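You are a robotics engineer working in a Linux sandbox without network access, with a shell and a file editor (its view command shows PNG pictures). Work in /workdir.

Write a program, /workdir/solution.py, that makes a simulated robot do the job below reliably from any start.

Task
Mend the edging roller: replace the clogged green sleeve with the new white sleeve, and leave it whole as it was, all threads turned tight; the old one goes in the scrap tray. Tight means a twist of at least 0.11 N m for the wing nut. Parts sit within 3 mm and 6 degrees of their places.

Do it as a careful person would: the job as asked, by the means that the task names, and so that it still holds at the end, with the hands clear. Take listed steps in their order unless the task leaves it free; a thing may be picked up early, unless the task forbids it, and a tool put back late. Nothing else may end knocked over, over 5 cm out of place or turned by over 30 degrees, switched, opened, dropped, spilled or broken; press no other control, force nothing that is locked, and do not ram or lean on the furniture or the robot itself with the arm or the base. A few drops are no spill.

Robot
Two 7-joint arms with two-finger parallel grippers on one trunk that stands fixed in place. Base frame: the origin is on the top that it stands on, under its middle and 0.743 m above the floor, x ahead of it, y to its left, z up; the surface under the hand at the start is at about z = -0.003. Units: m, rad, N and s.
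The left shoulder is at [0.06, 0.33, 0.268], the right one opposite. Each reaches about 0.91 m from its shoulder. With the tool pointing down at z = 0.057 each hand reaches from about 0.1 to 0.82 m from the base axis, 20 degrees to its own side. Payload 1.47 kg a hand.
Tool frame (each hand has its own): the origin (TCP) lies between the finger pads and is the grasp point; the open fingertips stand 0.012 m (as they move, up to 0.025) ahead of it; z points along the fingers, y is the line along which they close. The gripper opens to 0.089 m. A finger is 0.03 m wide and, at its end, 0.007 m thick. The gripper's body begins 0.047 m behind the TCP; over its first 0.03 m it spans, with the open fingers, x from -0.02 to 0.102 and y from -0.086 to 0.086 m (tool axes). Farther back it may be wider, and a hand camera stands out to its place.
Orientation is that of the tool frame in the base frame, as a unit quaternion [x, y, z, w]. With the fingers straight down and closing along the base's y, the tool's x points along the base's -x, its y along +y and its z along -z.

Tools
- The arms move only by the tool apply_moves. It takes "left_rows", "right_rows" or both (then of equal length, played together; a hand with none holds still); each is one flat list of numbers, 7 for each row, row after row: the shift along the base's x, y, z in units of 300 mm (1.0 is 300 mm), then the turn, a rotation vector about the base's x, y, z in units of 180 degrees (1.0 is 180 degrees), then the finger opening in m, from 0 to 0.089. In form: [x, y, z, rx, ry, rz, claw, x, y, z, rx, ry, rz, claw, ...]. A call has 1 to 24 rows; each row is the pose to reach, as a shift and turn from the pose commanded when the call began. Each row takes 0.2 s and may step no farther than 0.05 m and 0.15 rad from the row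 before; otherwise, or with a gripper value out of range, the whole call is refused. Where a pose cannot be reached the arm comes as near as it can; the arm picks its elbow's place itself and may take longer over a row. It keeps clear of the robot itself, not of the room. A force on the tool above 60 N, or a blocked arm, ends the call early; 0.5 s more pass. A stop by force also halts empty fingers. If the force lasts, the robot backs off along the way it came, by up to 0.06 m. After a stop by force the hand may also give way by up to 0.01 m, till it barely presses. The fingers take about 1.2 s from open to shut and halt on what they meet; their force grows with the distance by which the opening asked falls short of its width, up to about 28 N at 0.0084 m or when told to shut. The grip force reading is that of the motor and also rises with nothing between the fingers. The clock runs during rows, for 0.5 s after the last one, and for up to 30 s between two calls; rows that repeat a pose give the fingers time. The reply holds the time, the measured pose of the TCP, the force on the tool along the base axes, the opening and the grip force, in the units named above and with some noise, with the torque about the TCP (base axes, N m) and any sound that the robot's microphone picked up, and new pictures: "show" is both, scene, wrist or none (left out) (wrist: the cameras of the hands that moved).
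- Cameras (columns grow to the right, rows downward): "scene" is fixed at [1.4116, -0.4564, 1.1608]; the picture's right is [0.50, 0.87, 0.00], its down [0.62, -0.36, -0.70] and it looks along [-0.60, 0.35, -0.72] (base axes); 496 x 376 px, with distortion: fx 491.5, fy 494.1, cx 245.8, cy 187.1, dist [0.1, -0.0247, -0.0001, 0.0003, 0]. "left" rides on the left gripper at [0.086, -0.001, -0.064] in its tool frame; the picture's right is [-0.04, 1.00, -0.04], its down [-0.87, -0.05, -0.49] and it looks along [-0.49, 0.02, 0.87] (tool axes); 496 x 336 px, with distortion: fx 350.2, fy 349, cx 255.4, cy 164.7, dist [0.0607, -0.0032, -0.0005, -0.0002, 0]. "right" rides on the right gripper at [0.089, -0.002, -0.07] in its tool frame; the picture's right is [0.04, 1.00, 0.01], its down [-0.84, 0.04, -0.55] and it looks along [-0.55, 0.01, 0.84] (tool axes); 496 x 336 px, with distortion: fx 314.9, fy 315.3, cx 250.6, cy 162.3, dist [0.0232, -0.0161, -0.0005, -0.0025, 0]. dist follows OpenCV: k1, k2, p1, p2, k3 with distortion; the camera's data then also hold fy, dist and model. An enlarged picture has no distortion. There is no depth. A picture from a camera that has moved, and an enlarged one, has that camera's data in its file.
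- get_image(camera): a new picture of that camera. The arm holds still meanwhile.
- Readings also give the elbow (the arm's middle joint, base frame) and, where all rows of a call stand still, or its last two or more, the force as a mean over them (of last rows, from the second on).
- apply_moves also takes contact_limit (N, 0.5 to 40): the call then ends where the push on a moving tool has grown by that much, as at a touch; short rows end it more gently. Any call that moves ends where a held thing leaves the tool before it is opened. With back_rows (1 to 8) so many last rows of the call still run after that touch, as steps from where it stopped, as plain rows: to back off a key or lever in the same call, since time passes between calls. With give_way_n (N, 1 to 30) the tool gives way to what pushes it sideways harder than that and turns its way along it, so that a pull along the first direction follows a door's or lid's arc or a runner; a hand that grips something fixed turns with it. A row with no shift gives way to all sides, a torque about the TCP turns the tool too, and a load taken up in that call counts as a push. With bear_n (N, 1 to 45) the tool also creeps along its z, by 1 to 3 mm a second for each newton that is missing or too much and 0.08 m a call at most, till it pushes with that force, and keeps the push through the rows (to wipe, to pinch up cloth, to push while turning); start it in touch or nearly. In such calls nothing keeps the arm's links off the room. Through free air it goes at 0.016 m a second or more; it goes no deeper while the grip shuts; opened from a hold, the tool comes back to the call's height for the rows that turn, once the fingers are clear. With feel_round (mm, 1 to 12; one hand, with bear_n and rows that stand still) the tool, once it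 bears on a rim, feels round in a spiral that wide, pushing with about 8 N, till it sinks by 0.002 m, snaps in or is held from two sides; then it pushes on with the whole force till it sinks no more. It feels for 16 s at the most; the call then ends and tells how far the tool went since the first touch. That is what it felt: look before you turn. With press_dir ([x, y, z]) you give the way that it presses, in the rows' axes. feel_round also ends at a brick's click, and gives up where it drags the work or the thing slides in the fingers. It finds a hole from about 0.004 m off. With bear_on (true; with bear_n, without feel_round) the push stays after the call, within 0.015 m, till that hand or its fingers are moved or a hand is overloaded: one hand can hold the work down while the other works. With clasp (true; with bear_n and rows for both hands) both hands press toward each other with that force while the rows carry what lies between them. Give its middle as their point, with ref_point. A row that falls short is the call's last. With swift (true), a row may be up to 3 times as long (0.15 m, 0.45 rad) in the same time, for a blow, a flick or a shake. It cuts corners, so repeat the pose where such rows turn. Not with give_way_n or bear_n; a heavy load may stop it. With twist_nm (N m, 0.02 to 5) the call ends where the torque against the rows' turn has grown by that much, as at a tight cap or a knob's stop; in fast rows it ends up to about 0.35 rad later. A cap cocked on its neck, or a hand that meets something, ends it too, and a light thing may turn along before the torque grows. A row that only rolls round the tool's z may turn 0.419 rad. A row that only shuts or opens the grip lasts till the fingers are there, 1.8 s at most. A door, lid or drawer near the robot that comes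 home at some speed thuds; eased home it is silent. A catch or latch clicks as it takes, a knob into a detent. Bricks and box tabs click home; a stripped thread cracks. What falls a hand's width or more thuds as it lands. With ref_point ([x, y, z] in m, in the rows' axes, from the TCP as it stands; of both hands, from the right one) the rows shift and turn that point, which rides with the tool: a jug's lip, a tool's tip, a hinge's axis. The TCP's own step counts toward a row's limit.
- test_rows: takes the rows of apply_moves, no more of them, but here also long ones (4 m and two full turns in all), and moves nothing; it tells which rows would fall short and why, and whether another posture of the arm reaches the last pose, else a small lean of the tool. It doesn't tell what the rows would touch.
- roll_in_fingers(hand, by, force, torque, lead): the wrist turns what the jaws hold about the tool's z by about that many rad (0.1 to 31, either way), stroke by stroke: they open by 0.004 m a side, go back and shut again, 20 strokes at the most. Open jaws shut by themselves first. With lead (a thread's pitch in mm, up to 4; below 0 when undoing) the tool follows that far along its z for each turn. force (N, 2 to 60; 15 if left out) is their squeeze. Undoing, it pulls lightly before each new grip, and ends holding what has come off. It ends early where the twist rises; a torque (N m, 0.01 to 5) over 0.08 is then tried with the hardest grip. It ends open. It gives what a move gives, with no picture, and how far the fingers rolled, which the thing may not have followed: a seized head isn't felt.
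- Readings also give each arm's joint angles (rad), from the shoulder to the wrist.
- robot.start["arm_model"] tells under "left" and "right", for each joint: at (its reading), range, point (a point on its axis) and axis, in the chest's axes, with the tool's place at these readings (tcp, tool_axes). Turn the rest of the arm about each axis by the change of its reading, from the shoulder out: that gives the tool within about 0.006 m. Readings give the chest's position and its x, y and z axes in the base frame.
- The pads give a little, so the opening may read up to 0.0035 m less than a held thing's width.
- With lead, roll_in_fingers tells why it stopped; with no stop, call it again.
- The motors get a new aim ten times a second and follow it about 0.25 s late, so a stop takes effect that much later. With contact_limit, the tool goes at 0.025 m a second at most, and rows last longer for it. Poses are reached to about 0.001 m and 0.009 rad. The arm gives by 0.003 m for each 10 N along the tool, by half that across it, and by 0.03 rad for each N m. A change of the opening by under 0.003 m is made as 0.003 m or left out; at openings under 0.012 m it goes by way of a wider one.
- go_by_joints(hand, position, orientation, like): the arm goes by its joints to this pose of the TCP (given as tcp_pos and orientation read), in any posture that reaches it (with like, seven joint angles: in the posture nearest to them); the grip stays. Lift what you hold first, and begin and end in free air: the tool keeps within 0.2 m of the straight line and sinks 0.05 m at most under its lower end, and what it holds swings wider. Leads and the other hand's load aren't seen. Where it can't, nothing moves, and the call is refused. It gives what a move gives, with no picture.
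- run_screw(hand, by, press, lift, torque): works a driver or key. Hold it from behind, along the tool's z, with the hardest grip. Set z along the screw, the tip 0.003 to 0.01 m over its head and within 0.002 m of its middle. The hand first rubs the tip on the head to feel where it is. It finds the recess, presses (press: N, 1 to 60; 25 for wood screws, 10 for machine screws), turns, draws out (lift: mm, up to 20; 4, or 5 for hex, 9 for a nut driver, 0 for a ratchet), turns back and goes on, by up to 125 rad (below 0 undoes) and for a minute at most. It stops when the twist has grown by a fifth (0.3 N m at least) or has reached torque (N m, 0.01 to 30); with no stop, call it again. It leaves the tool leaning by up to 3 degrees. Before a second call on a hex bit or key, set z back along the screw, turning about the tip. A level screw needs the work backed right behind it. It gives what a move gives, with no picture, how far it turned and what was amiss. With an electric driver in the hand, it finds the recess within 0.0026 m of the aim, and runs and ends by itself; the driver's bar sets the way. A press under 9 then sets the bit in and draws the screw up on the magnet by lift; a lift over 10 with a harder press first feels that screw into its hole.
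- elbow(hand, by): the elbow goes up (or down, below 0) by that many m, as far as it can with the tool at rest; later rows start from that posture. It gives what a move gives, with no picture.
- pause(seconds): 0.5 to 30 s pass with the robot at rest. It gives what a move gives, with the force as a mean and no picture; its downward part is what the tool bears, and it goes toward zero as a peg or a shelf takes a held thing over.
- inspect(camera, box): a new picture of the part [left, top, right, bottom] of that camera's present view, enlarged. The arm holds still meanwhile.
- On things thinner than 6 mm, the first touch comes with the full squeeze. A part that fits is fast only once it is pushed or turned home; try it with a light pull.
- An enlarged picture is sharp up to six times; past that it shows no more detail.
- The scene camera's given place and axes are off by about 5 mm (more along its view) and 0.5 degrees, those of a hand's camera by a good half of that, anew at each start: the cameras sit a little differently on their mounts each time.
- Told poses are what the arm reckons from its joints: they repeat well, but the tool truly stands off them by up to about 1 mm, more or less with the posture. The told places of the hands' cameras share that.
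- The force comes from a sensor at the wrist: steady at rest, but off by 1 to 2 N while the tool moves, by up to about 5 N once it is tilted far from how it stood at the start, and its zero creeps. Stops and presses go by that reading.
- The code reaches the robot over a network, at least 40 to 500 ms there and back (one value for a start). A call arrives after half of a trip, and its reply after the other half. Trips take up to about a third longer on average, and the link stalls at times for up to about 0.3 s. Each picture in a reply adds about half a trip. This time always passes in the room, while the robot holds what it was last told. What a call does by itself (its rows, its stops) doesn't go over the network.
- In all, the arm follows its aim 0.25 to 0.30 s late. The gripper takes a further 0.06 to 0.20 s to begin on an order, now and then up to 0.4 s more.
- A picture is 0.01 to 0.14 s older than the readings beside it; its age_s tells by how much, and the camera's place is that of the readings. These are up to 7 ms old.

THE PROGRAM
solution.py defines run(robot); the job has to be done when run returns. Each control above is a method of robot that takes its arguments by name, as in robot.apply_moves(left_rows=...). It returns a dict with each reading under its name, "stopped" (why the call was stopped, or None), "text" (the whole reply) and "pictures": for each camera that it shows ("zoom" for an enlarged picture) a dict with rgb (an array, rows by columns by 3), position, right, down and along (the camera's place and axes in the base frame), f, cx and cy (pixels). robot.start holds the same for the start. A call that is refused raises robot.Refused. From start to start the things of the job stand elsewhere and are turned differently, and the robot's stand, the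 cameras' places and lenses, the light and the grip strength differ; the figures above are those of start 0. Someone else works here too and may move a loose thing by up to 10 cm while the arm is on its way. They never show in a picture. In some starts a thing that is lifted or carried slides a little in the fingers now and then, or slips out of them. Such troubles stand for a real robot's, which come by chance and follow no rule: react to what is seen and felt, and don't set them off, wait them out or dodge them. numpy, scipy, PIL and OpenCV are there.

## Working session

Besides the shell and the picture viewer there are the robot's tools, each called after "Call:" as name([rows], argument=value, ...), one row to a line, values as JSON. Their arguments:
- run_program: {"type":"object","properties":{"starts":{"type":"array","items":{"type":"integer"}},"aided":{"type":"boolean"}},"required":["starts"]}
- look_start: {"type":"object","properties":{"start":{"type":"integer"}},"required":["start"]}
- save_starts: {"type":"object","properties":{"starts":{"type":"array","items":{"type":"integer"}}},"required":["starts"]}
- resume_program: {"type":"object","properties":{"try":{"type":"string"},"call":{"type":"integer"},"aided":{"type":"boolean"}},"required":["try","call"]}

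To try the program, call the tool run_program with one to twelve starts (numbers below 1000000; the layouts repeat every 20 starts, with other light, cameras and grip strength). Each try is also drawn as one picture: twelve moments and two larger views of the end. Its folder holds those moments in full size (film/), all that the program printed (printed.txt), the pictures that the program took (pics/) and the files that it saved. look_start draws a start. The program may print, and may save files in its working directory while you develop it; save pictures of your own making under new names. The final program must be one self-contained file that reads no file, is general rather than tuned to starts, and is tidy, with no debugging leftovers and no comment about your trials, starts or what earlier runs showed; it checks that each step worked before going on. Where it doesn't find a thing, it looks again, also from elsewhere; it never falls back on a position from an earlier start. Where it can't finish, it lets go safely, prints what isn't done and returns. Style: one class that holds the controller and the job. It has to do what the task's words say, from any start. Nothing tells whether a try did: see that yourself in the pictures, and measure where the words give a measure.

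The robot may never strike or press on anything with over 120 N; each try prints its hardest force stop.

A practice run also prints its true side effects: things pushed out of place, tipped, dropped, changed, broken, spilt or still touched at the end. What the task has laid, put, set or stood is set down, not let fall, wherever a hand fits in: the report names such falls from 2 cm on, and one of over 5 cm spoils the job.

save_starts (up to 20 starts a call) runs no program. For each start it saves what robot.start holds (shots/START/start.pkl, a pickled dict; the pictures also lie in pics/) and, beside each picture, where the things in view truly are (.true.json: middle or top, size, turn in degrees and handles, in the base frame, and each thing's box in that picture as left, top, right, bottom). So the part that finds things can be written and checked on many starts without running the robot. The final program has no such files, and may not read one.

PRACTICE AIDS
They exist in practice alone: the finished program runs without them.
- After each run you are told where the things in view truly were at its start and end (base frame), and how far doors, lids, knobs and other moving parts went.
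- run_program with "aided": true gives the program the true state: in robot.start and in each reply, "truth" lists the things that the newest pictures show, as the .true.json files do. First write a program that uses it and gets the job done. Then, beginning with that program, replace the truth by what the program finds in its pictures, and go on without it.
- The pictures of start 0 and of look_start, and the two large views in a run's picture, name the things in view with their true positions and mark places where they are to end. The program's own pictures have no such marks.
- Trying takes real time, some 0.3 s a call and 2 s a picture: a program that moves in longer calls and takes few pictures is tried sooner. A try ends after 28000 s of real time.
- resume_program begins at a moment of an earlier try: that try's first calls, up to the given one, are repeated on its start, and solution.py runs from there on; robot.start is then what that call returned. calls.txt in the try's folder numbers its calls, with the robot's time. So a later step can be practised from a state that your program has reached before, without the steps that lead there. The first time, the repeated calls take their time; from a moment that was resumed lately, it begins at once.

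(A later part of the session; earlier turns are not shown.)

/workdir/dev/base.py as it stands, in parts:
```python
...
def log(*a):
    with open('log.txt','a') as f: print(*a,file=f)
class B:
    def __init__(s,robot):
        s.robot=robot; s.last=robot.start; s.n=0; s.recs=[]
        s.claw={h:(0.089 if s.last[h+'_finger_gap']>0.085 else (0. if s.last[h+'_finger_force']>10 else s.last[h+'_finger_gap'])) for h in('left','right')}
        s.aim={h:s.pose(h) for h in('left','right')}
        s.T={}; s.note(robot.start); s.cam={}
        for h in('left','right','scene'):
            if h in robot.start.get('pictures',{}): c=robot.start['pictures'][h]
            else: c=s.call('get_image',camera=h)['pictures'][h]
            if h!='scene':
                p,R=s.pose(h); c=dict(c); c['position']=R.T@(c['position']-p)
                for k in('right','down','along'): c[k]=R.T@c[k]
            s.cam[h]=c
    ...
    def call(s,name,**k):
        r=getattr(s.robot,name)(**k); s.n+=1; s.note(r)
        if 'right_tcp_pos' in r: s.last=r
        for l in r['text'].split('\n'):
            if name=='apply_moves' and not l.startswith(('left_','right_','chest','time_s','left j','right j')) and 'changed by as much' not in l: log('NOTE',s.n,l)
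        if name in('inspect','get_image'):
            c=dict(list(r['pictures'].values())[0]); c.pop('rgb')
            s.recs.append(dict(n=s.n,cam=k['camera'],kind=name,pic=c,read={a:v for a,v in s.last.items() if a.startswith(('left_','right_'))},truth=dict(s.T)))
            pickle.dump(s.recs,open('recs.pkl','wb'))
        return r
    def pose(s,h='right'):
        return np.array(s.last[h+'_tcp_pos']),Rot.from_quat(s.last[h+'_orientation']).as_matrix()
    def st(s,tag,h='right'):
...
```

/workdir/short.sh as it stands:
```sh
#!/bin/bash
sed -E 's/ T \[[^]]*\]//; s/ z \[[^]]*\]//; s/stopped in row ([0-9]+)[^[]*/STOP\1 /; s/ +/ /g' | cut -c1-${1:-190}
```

```bash
cd /workdir; for n in 4 6; do awk '/new white sleeve/{c++} c>=4' runs/008_start$n/log.txt | grep -vE "NOTE|screw| grip " | sed -E 's/ az [^ ]*//; s/ q7 [^ ]*//' | ./short.sh 200 | head -22; echo; done; for d in runs/008_start*; do echo $d $(grep -E '^\[[-0-9., ]*\] \[' $d/log.txt | sed -E 's/\].*//; s/.*, //') "|" $(grep -A1 ' set ' $d/log.txt | grep -v '^--' | paste - - | sed -E 's/.*\[[^]]* ([0-9.]+) *\] err.*expected ([0-9.]+)/\1 \2/' | awk '{printf "%.1f ", ($1-$2)*1000}') "|" $(grep ' screw ' $d/log.txt | tail -1 | grep -o 'T \[[^]]*\]'); done
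```

```text
 new white sleeve [0.449, 0.044, 0.087] -70.0 0
 black end plug [0.242, -0.06, 0.016] 120.0 0
 black end plug [0.242, -0.06, 0.016] 120.0 0
 black end plug [0.449, 0.044, 0.198] 120.0 0
161 294.0 inhand [0.4488 0.0439 0.2254] err [-0.2 -0.1 -0.4] F [-0.2, -0.2, -0.6] gap 0.0407 27.4 
163 299.9 mount [0.4489 0.0435 0.1691] err [-0.1 -0.5 0. ] F [-0.1, 0.4, 0.4] gap 0.0407 27.2 STOP18 
expected 0.15877956673548843
168 305.9 touch [0.4496 0.0435 0.1777] err [ 0.5 -0.1 0. ] F [0.0, 0.3, 0.3] gap 0.018 0.1 STOP6 
expected 0.16649999999999998
169 307.6 bear [0.4497 0.0431 0.1775] err [ 0.6 -0.5 -0.2] F [-1.2, 1.3, 7.6] gap 0.018 0.4 
171 309.5 up [0.4488 0.0435 0.2225] err [-0.3 -0.7 0.4] F [0.3, 0.3, 0.0] gap 0.018 0.0 
 black end plug [0.449, 0.044, 0.141] 120.0 1
 yellow edge guard [0.311, -0.058, 0.011] 1.0 0
 yellow edge guard [0.311, -0.058, 0.011] 1.0 0
 yellow edge guard [0.449, 0.044, 0.193] 1.0 0
186 323.8 inhand [0.4489 0.0438 0.2167] err [-0.1 -0.2 -0.5] F [0.0, 0.1, -0.9] gap 0.0212 27.6 
188 328.3 mount [0.4491 0.0433 0.1815] err [ 0.1 -0.7 0. ] F [-0.1, 0.2, -0.3] gap 0.0212 27.6 STOP11 
expected 0.17158687892008717
190 330.6 up [0.4487 0.0438 0.2216] err [-0.1 0.3 -0.5] F [-0.1, 0.1, -0.2] gap 0.036 0.1 
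 yellow edge guard [0.449, 0.044, 0.157] 1.0 0
 brass spacer [0.372, -0.063, 0.009] 1.0 0
 brass spacer [0.372, -0.063, 0.009] 1.0 0

 new white sleeve [0.488, -0.016, 0.093] -31.0 0
 black end plug [0.274, -0.11, 0.016] 120.0 0
 black end plug [0.274, -0.11, 0.016] 120.0 0
 black end plug [0.49, -0.016, 0.213] 119.0 0
159 271.2 inhand [ 0.4895 -0.0165 0.2397] err [ 0.5 -0.5 -1. ] F [-0.2, -0.1, -0.5] gap 0.0444 27.0 
161 273.9 mount [ 0.4894 -0.0161 0.2222] err [ 0.4 -0.1 0. ] F [-0.7, 0.0, 0.6] gap 0.0444 27.4 STOP5 
expected 0.16898456664765166
166 280.2 touch [ 0.489 -0.016 0.2107] err [-0.2 0.3 -0.9] F [-0.2, 0.2, 0.0] gap 0.0175 0.1 
expected 0.17774999999999996
167 281.9 bear [ 0.489 -0.0159 0.1937] err [ -0.2 0.4 -17.9] F [0.2, -0.3, -0.2] gap 0.0175 0.0 
169 283.6 up [ 0.4893 -0.0163 0.2362] err [ 0.4 -0.6 0.1] F [0.4, -0.5, -0.3] gap 0.0175 0.0 
 black end plug [0.488, -0.016, 0.151] 114.0 2
 yellow edge guard [0.345, -0.112, 0.01] -2.0 0
 yellow edge guard [0.345, -0.112, 0.01] -2.0 0
 yellow edge guard [0.489, -0.017, 0.207] -1.0 0
184 296.3 inhand [ 0.4886 -0.0168 0.2316] err [ 0.6 -0.8 -0.1] F [0.2, -0.3, -0.5] gap 0.0231 28.1 
186 299.0 mount [ 0.4886 -0.0165 0.2145] err [ 0.6 -0.5 0. ] F [-0.1, 0.0, 0.0] gap 0.0231 27.7 STOP5 
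expected 0.18326156880697492
187 303.3 felt [ 0.4892 -0.0157 0.1837] err [0. 0. 0.] F [-0.1, -0.3, 0.7] gap 0.0231 27.5 STOP3 ['the left tool went since the first touch: [0.0003, 0.0006, -0.0296]']
188 304.4 mount [ 0.4892 -0.0157 0.1837] err [0. 0. 0.] F [-0.2, -0.3, 0.3] gap 0.0231 27.8 STOP2 
190 306.7 up [ 0.4888 -0.0156 0.2355] err [-0.4 0.2 -0.6] F [0.2, -0.5, -0.1] gap 0.0381 0.0 
 yellow edge guard [0.488, -0.016, 0.159] -1.0 0

runs/008_start0 -2.0 -1.7 -1.5 -0.7 -1.1 -1.6 -0.6 -0.4 | 1.5 -1.3 -0.8 -0.6 0.5 -0.4 | T [0.12, 0.0, 0.47]
runs/008_start2 -3.1 -5.3 -8.0 -10.0 -11.3 -9.5 -0.6 -0.6 | -0.6 -0.3 -0.5 -0.5 0.3 |
runs/008_start3 -1.5 -4.5 -7.5 -9.4 -9.3 -7.7 -1.7 -1.7 | -0.7 -0.2 -0.1 3.1 -0.5 0.3 | T [-0.07, 0.11, 0.59]
runs/008_start4 -2.2 -4.5 -6.7 -8.9 -10.7 -11.3 -10.2 -1.7 | -0.2 -0.1 -0.4 -0.1 1.0 0.1 | T [-0.05, -0.06, 0.41]
runs/008_start5 -2.5 -2.8 -2.3 -0.5 -0.8 0.2 0.1 -0.3 | -0.6 0.5 0.1 -0.7 -0.2 |
runs/008_start6 -2.0 -2.1 -2.6 -2.4 -1.8 -1.2 -0.6 -0.4 | 1.0 0.1 -0.0 -0.5 0.5 -0.1 | T [-0.04, 0.0, 0.69]
runs/008_start7 -3.3 -4.4 -3.6 -2.3 -1.1 -0.1 -0.3 0.1 | 2.3 -0.6 -0.0 -0.3 |
runs/008_start8 -2.3 -3.0 -1.9 -1.1 -0.6 -2.0 0.5 0.4 | 1.3 0.5 -0.1 0.1 -0.7 -0.1 | T [0.02, -0.01, 0.61]
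```

```bash
cd /workdir
cat > dev/data.py <<'EOF'
import pickle,glob,numpy as np,cv2
def load(run):
    recs=pickle.load(open(f'{run}/recs.pkl','rb'))
    fs=[f for f in sorted(glob.glob(f'{run}/pics/*.png'),key=lambda f:int(f.split('/')[-1].split('_')[0])) if '/000_' not in f]
    assert len(fs)==len(recs),(len(fs),len(recs))
    for r,f in zip(recs,fs): r['file']=f; r['pic']['rgb']=cv2.imread(f)[:,:,::-1].copy()
    return recs
EOF
python3 - <<'EOF'
import sys; sys.path.insert(0,'dev')
from data import *
recs=load('runs/008_start6')
print([(i,r['n'],r['cam'][0]+r['kind'][0]) for i,r in enumerate(recs)])
def warp(c,o,ex,ey,x0,x1,y0,y1,res):
    X,Y=np.meshgrid(np.arange(x0,x1,res),np.arange(y1,y0,-res))
    d=o+X[...,None]*ex+Y[...,None]*ey-c['position']; z=d@c['along']
    im=cv2.remap(c['rgb'],(c['cx']+c['f']*(d@c['right'])/z).astype('f4'),(c['cy']+c['f']*(d@c['down'])/z).astype('f4'),cv2.INTER_CUBIC)
    im=(255*(im/255.)**0.7).astype('u1')
    im[::50,::2]=(0,255,0); im[::2,::50]=(0,255,0)
    return im
s=1.01; out=[]
rs=[r for r in recs if r['cam']=='right' and r['kind']=='inspect']
for r,z,yaw in[(rs[-1],0.175,10),(rs[3],0.205,-5),(rs[5],0.05,-5)]:
    y=np.radians(yaw)
    out.append(warp(r['pic'],np.array([.488,-.016,z]),s*np.array([np.cos(y),np.sin(y),0]),s*np.array([0,0,1.]),-.0325,.03245,-.03495,.035,1e-4))
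cv2.imwrite('tmp/m.png',np.hstack(out)[:,:,::-1])
EOF
```

```text
[(0, 5, 'rg'), (1, 8, 'li'), (2, 10, 'li'), (3, 12, 'li'), (4, 37, 'li'), (5, 38, 'ri'), (6, 43, 'li'), (7, 46, 'li'), (8, 50, 'li'), (9, 51, 'ri'), (10, 56, 'li'), (11, 59, 'li'), (12, 63, 'li'), (13, 64, 'ri'), (14, 69, 'li'), (15, 72, 'li'), (16, 92, 'li'), (17, 93, 'ri'), (18, 98, 'li'), (19, 100, 'lg'), (20, 102, 'li'), (21, 111, 'rg'), (22, 116, 'rg'), (23, 123, 'lg'), (24, 124, 'li'), (25, 125, 'ri'), (26, 126, 'ri'), (27, 129, 'lg'), (28, 132, 'li'), (29, 135, 'li'), (30, 139, 'li'), (31, 140, 'ri'), (32, 145, 'li'), (33, 148, 'lg'), (34, 151, 'li'), (35, 154, 'li'), (36, 158, 'li'), (37, 159, 'ri'), (38, 165, 'ri'), (39, 170, 'li'), (40, 173, 'lg'), (41, 176, 'li'), (42, 179, 'li'), (43, 183, 'li'), (44, 184, 'ri'), (45, 191, 'li'), (46, 194, 'lg'), (47, 197, 'li'), (48, 200, 'li'), (49, 204, 'li'), (50, 205, 'ri'), (51, 210, 'li'), (52, 213, 'lg'), (53, 216, 'li'), (54, 219, 'li'), (55, 224, 'li'), (56, 225, 'ri'), (57, 231, 'ri'), (58, 260, 'ri'), (59, 261, 'rg')]
```

View /workdir/tmp/m.png

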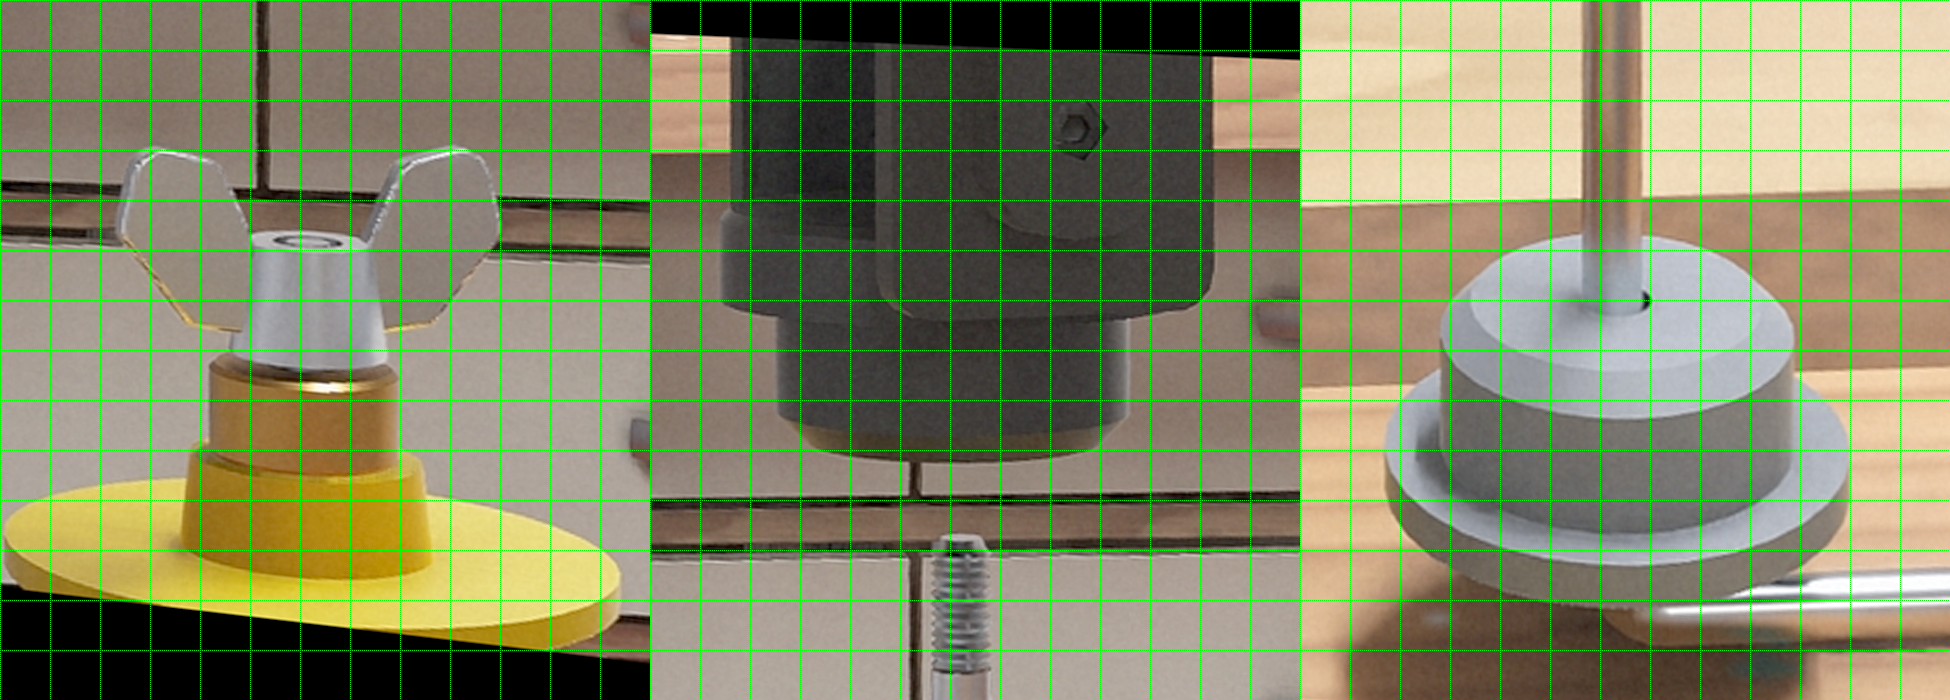

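```bash
cd /workdir; cat > dev/vision.py <<'EOF'
"""Replace the clogged sleeve of an edging roller.

The left hand, fingers down, takes the parts off the upright axle, parks them on the board and
puts them back. The right hand holds the old sleeve while the plug is drawn, and scraps it.
Parts are found by matching their outlines with the edges in the hand cameras' pictures.
"""
import cv2
import numpy as np
from scipy.ndimage import map_coordinates
from scipy.optimize import least_squares
from scipy.spatial.transform import Rotation

MM = 0.001
DEG = np.pi / 180
UP = np.array([0.0, 0.0, 1.0])
UPRIGHT = np.eye(3)

# Proportions of the parts in mm, as (height, outer radius) from the foot up, and their bores.
# The roller's actual size is measured and scales them all.
SLEEVE = [(0, 22), (4, 27), (96, 27), (100, 22)]
PROFILE = {
    "axle": [(0, 3), (178.5, 3), (180, 2)],
    "hub": [(0, 23), (4, 23), (4, 17.5), (15, 17.5), (18, 14.5)],
    "old sleeve": SLEEVE,
    "new sleeve": SLEEVE,
    "plug": [(0, 14.5), (3, 17.5), (14, 17.5), (14, 23), (23, 23)],
    "guard": [(0, 29), (3, 29), (3, 12), (12, 11)],
    "spacer": [(0, 9), (8, 9), (9, 8)],
    "nut": [(0, 7.3), (11.5, 5.6)],
}
BORE = {"axle": 0, "hub": 3.5, "old sleeve": 17.7, "new sleeve": 17.7, "plug": 3.5, "guard": 3.5,
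        "spacer": 3.5, "nut": 3.1}
WING = np.array([(6.8, 3), (12.2, 3.5), (18.7, 12.2), (17.8, 18.7), (15.3, 20.4), (9.2, 19), (5.6, 11.5)])
WING_THICKNESS = 3.2
# Height of each part's foot above the board in the finished roller.
SEAT = {"axle": 0, "hub": 34, "old sleeve": 38, "new sleeve": 38, "plug": 124, "guard": 147,
        "spacer": 159, "nut": 169}


def unit(v):
    return v / np.maximum(np.linalg.norm(v, axis=-1, keepdims=True), 1e-12)


def turned(rotation_vector):
    return Rotation.from_rotvec(rotation_vector).as_matrix()


def heading(angle):
    """Level unit vectors at these angles from the x axis."""
    return np.stack([np.cos(angle), np.sin(angle), np.zeros_like(angle, dtype=float)], -1)


def make_view(picture, error=np.zeros(6)):
    """A picture as a pinhole view, corrected for the camera's error (shift and turn in its own axes)."""
    focal = np.array([picture["f"], picture.get("fy", picture["f"])])
    centre = np.array([picture["cx"], picture["cy"]])
    rgb = picture["rgb"]
    if picture.get("dist") is not None:
        matrix = np.array([[focal[0], 0, centre[0]], [0, focal[1], centre[1]], [0, 0, 1]])
        rgb = cv2.undistort(rgb, matrix, np.array(picture["dist"], float))
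    axes = np.column_stack([picture["right"], picture["down"], picture["along"]])
    view = {"rgb": rgb, "eye": np.array(picture["position"]), "axes": axes, "focal": focal, "centre": centre}
    smooth = cv2.GaussianBlur(np.log(rgb.astype(np.float32) + 25), (0, 0), 1.0)
    gx, gy = cv2.Sobel(smooth, -1, 1, 0), cv2.Sobel(smooth, -1, 0, 1)
    energy = (gx * gx + gy * gy).sum(2)
    view["edges"] = np.dstack([(gx * gx - gy * gy).sum(2), (2 * gx * gy).sum(2)])
    view["noise"] = 6 * float(np.quantile(energy, 0.4))
    view["field"] = view["edges"] / (cv2.dilate(energy, np.ones((3, 3))) + view["noise"])[..., None]
    return corrected(view, error)


def corrected(view, error):
    return dict(view, eye=view["eye"] + view["axes"] @ error[:3], axes=view["axes"] @ turned(error[3:]))


def project(view, points):
    local = (points - view["eye"]) @ view["axes"]
    return local[..., :2] / np.maximum(local[..., 2:], 1e-3) * view["focal"] + view["centre"]


def sample(image, pixels):
    """Values of the image at a two-dimensional table of pixel positions; zero outside it."""
    return cv2.remap(image, np.clip(pixels, -9, 9999).astype(np.float32), None, cv2.INTER_LINEAR)


def inside(name, points):
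    """Which points (mm, in the part's own frame) lie in its material."""
    heights, radii = np.array(PROFILE[name], float).T
    r, z = np.hypot(points[..., 0], points[..., 1]), points[..., 2]
    solid = (r < np.interp(z, heights, radii, left=0, right=0) - 0.1) & (r > BORE[name] + 0.1)
    if name == "nut":
        x = np.abs(points[..., 0])
        low = np.interp(x, *WING[:3].T, left=99, right=99)
        high = np.interp(x, *WING[:1:-1].T)
        solid |= (np.abs(points[..., 1]) < WING_THICKNESS / 2 - 0.1) & (z > low + 0.1) & (z < high - 0.1)
    return solid


def part_edges(name, eye, spacing):
    """Points and tangents along a part's rims and silhouette for an eye in its own frame (mm)."""
    profile = PROFILE[name]
    rims = [(profile[0][0], BORE[name]), (profile[-1][0], BORE[name])]
    if profile is not SLEEVE:
        rims += profile
    points, tangents, lines = [], [], []
    for z, r in rims:
        if r > 0:
            around = heading(np.linspace(0, 2 * np.pi, int(2 * np.pi * np.sqrt(12 * r) / spacing), endpoint=False))
            points.append(around * r + UP * z)
            tangents.append(np.cross(UP, around))
    bearing, distance = np.arctan2(eye[1], eye[0]), np.hypot(eye[0], eye[1])
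    for (z0, r0), (z1, r1) in zip(profile, profile[1:]):
        if z1 - z0 > 5:
            grazing = (r0 + (r1 - r0) * (eye[2] - z0) / (z1 - z0)) / max(distance, 1e-6)
            if abs(grazing) < 1:
                for side in heading(bearing + np.array([-1, 1]) * np.arccos(grazing)):
                    lines.append((side * r0 + UP * z0, side * r1 + UP * z1))
    if name == "nut":
        for x_sign in (-1, 1):
            for y in (-WING_THICKNESS / 2, WING_THICKNESS / 2):
                corners = np.array([(x_sign * x, y, z) for x, z in WING])
                lines += zip(corners, corners[1:])
    for a, b in lines:
        count = int(np.clip(np.linalg.norm(b - a) / spacing, 1, 40 / spacing))
        points.append(a + np.outer((np.arange(count) + 0.5) / count, b - a))
        tangents.append(np.tile(unit(b - a), (count, 1)))
    return np.vstack(points), np.vstack(tangents)


def in_fingers(points, gap):
    """Which points (tool frame) lie in the fingers, with a small margin."""
    x, y, z = np.abs(points[..., 0]), np.abs(points[..., 1]) - gap / 2, fingertip(gap) - points[..., 2]
    return (x < 16.5 * MM) & (z > -0.5 * MM) & (y > -0.3 * MM) & (y < np.where(z < 14 * MM, 8 * MM, 16 * MM))


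def fingertip(gap):
    """How far the fingertips stand ahead of the TCP at this opening; they swing on links."""
    return np.sqrt(0.055 ** 2 - (gap / 2 - 0.009) ** 2) - 0.030


def outline(view, model, origin, axes, scale, spacing):
    """The edges of a model ({part: height of its foot}) that this view can see, in the model's frame (m)."""
    eye = (view["eye"] - origin) @ axes / (scale * MM)
    edges = [part_edges(name, eye - UP * foot, spacing) for name, foot in model.items()]
    points = np.vstack([p + UP * foot for (p, _), foot in zip(edges, model.values())])
    tangents = np.vstack([t for _, t in edges])
    rays = points[:, None] + unit(eye - points)[:, None] * np.geomspace(0.7, 110, 60)[:, None]
    hidden = np.any([inside(name, rays - UP * foot).any(1) for name, foot in model.items()], 0)
    if "hand" in view:
        tcp, tool, gap = view["hand"]
        hidden |= in_fingers((origin + rays @ axes.T * scale * MM - tcp) @ tool, gap).any(1)
    return points[~hidden] * MM, tangents[~hidden]


def edge_normals(view, points, tangents):
    """Pixel positions of edge points, their normals in the picture, and those at twice the angle."""
    pixels = project(view, points)
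    along = unit(project(view, points + tangents * 1e-4) - pixels)
    nx, ny = along[..., 1], -along[..., 0]
    return pixels, np.stack([nx, ny], -1), np.stack([nx * nx - ny * ny, 2 * nx * ny], -1)


def grid(directions, reaches, step):
    """Shifts on a regular grid along the given directions."""
    ticks = [np.arange(-round(reach / step), round(reach / step) + 1) * step for reach in reaches]
    return np.stack(np.meshgrid(*ticks), -1).reshape(-1, len(ticks)) @ np.array(directions)


def match(view, model, origin, axes, scale, shifts, spacing=2.5):
    """How well the model's outline agrees with the picture's edges (at most 1) for each shift."""
    points, tangents = outline(view, model, origin, axes, scale, spacing)
    if len(points) < 8:
        return np.zeros(len(shifts))
    points, tangents = origin + points @ axes.T * scale, tangents @ axes.T
    doubled = edge_normals(view, points, tangents)[2].astype(np.float32)
    scores = []
    for first in range(0, len(shifts), 2000):
        pixels = project(view, shifts[first:first + 2000, None] + points)
        scores.append(np.einsum("spk,pk->s", sample(view["field"], pixels), doubled) / len(points))
    return np.concatenate(scores)


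def refine(views, model, origin, axes, scale, freedoms):
    """Fit the model to the nearest edges in the views.

    Each row of freedoms is one way in which the fit may change, sized by its likely amount: the
    model's shift (3), turn (3) and scale (1), then the camera's error (6). Returns the fit, with
    the share of the outline that lies on an edge as its quality.
    """
    def placed(amounts):
        change = amounts @ freedoms
        return origin + change[:3], turned(change[3:6]) @ axes, scale + change[6], change[7:]

    def misfits(amounts, pairs):
        at, turn, size, error = placed(amounts)
        return np.concatenate([((project(corrected(view, error), at + points @ turn.T * size) - found) * normals).sum(1)
                               for view, points, found, normals in pairs])

    amounts = np.zeros(len(freedoms))
    for band in (5, 4, 3, 2, 2):
        at, turn, size, error = placed(amounts)
        offsets = np.arange(-band, band + 0.01, 0.25)
        pairs, total = [], 0
        for view in views:
            points, tangents = outline(corrected(view, error), model, at, turn, size, 1.0)
            pixels, normals, doubled = edge_normals(corrected(view, error), at + points @ turn.T * size, tangents @ turn.T)
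            across = pixels[:, None] + normals[:, None] * offsets[:, None]
            strength = sum(map_coordinates(view["edges"][..., k], [across[..., 1], across[..., 0]], order=3, prefilter=False)
                           * doubled[:, k:k + 1] for k in range(2))
            inner = strength[:, 1:-1]
            peaks = (inner >= strength[:, :-2]) & (inner > strength[:, 2:]) & (inner > view["noise"] / 2)
            best = np.argmax(peaks * np.abs(inner) ** 0.25 * np.exp(-(offsets[1:-1] / band) ** 2), 1)
            seen = peaks.any(1)
            pairs.append((view, points[seen], (pixels + normals * offsets[best + 1, None])[seen], normals[seen]))
            total += len(points)
        amounts = least_squares(lambda a: np.r_[misfits(a, pairs), a * 0.3], amounts, loss="cauchy", f_scale=band / 3).x
    at, turn, size, error = placed(amounts)
    quality = np.sum(np.abs(misfits(amounts, pairs)) < 1.2) / max(total, 20)
    return {"origin": at, "axes": turn, "scale": size, "error": error, "quality": quality}


def freedom(shifts=(), turns=(), scale=0.0, camera=False):
    """The rows of freedoms for refine."""
    rows = [np.r_[s, np.zeros(10)] for s in shifts] + [np.r_[np.zeros(3), t, np.zeros(7)] for t in turns]
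    if scale:
        rows.append(np.eye(13)[6] * scale)
    if camera:
        rows += list(np.eye(13)[7:] * np.array([2 * MM] * 3 + [0.25 * DEG] * 3)[:, None])
    return np.array(rows)
EOF
cat >> dev/data.py <<'EOF'
from scipy.spatial.transform import Rotation
np.set_printoptions(precision=2,suppress=True,linewidth=200)
def hand(r,h='left'):
    d=r['read']; return np.array(d[h+'_tcp_pos']),Rotation.from_quat(d[h+'_orientation']).as_matrix(),d[h+'_finger_gap']
def draw(V,view,model,fit,k=2,txt=''):
    im=cv2.resize((255*(view['rgb']/255.)**0.75).astype('u1'),None,fx=k,fy=k,interpolation=cv2.INTER_CUBIC)
    v=V.corrected(view,fit.get('error',np.zeros(6)))
    p,t=V.outline(v,model,fit['origin'],fit['axes'],fit['scale'],1.0)
    for u in V.project(v,fit['origin']+p@fit['axes'].T*fit['scale']):
        cv2.circle(im,tuple(int(round(x*8)) for x in np.clip((u+.5)*k-.5,-99,9999)),8,(255,0,255),-1,cv2.LINE_AA,3)
    cv2.putText(im,txt,(4,16),0,0.55,(0,255,0),1)
    return im
def sheet(ims,cols,f='tmp/m.png'):
    h=max(i.shape[0] for i in ims); w=max(i.shape[1] for i in ims); rows=-(-len(ims)//cols)
    M=np.zeros((h*rows,w*cols,3),'u1')
    for k,i in enumerate(ims): M[k//cols*h:k//cols*h+i.shape[0],k%cols*w:k%cols*w+i.shape[1]]=i
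    cv2.imwrite(f,M[:,:,::-1])
EOF
cat > dev/t1.py <<'EOF'
import sys,time; sys.path.insert(0,'dev')
from data import *
import vision as V
from vision import *
ims=[]; cal={}
for n in(0,2,3,4,5,6,7,8):
    recs=load(f'runs/008_start{n}'); T=recs[3]['truth']; t0=time.time()
    zb=T['new white sleeve']['foot_top_z'][0]; s=(T['brass spacer']['foot_top_z'][1]-zb)/0.168
    A=np.array(T['yellow edge guard']['centre']); A[2]=T['yellow edge guard']['foot_top_z'][0]
    views=[make_view(r['pic']) for r in recs[1:4]]; model={'guard':0,'spacer':12}
    # first camera error from one view
    v=views[1]; sh=grid(v['axes'].T[:2],(0.008,0.008),0.0004); sc=match(v,model,A,UPRIGHT,s,sh); e0=np.r_[-sh[sc.argmax()]@v['axes'],0,0,0]
    views=[corrected(v,e0) for v in views]
    f=refine(views,model,A,UPRIGHT,s,freedom(np.eye(3)[:2]*0.005,scale=0.0001,camera=True))
    print(n,'s %.3f'%s,'match %.2f q %.2f'%(sc.max(),f['quality']),(f['origin']-A)*1000,(e0+f['error'])*1000,'t %.1f'%(time.time()-t0))
    cal[n]=(s,zb,e0+f['error'],f['origin'])
    ims.append(draw(V,views[0],model,f)[20:600,200:800])
sheet(ims[:6],3); pickle.dump(cal,open('tmp/cal.pkl','wb'))
EOF
python3 dev/t1.py
```

```text
0 s 1.065 match 0.34 q 0.59 [-0.28 -0.16  0.  ] [-1.84 -1.25 -2.77 -2.37 -1.19 -2.18] t 0.3
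2 s 0.988 match 0.27 q 0.62 [0.72 0.52 0.  ] [-1.6  -3.41  7.5  -3.13 -4.3   7.29] t 0.2
3 s 0.940 match 0.34 q 0.61 [-0.12  0.32  0.  ] [-0.79 -0.86 -2.23 -0.93 -0.69 -1.71] t 0.2
4 s 0.929 match 0.40 q 0.65 [ 0.02 -0.27  0.  ] [-4.39  0.55 -2.14  6.08  0.16  1.63] t 0.2
5 s 0.946 match 0.28 q 0.45 [-0.29 -0.43  0.  ] [ -30.25    6.49   10.06   -7.07  159.95 -318.65] t 0.3
6 s 1.012 match 0.48 q 0.59 [-0.26  0.42  0.  ] [-2.6  -0.3  -0.2   1.85 10.47 -2.22] t 0.2
7 s 0.952 match 0.43 q 0.63 [ 0.2  -0.02  0.  ] [ 2.1   1.07 -1.01 -2.02 -0.27  2.77] t 0.2
8 s 1.054 match 0.46 q 0.60 [-0.25  0.2   0.  ] [-1.05 -1.14 -0.08  2.6   4.93 -0.91] t 0.2
```

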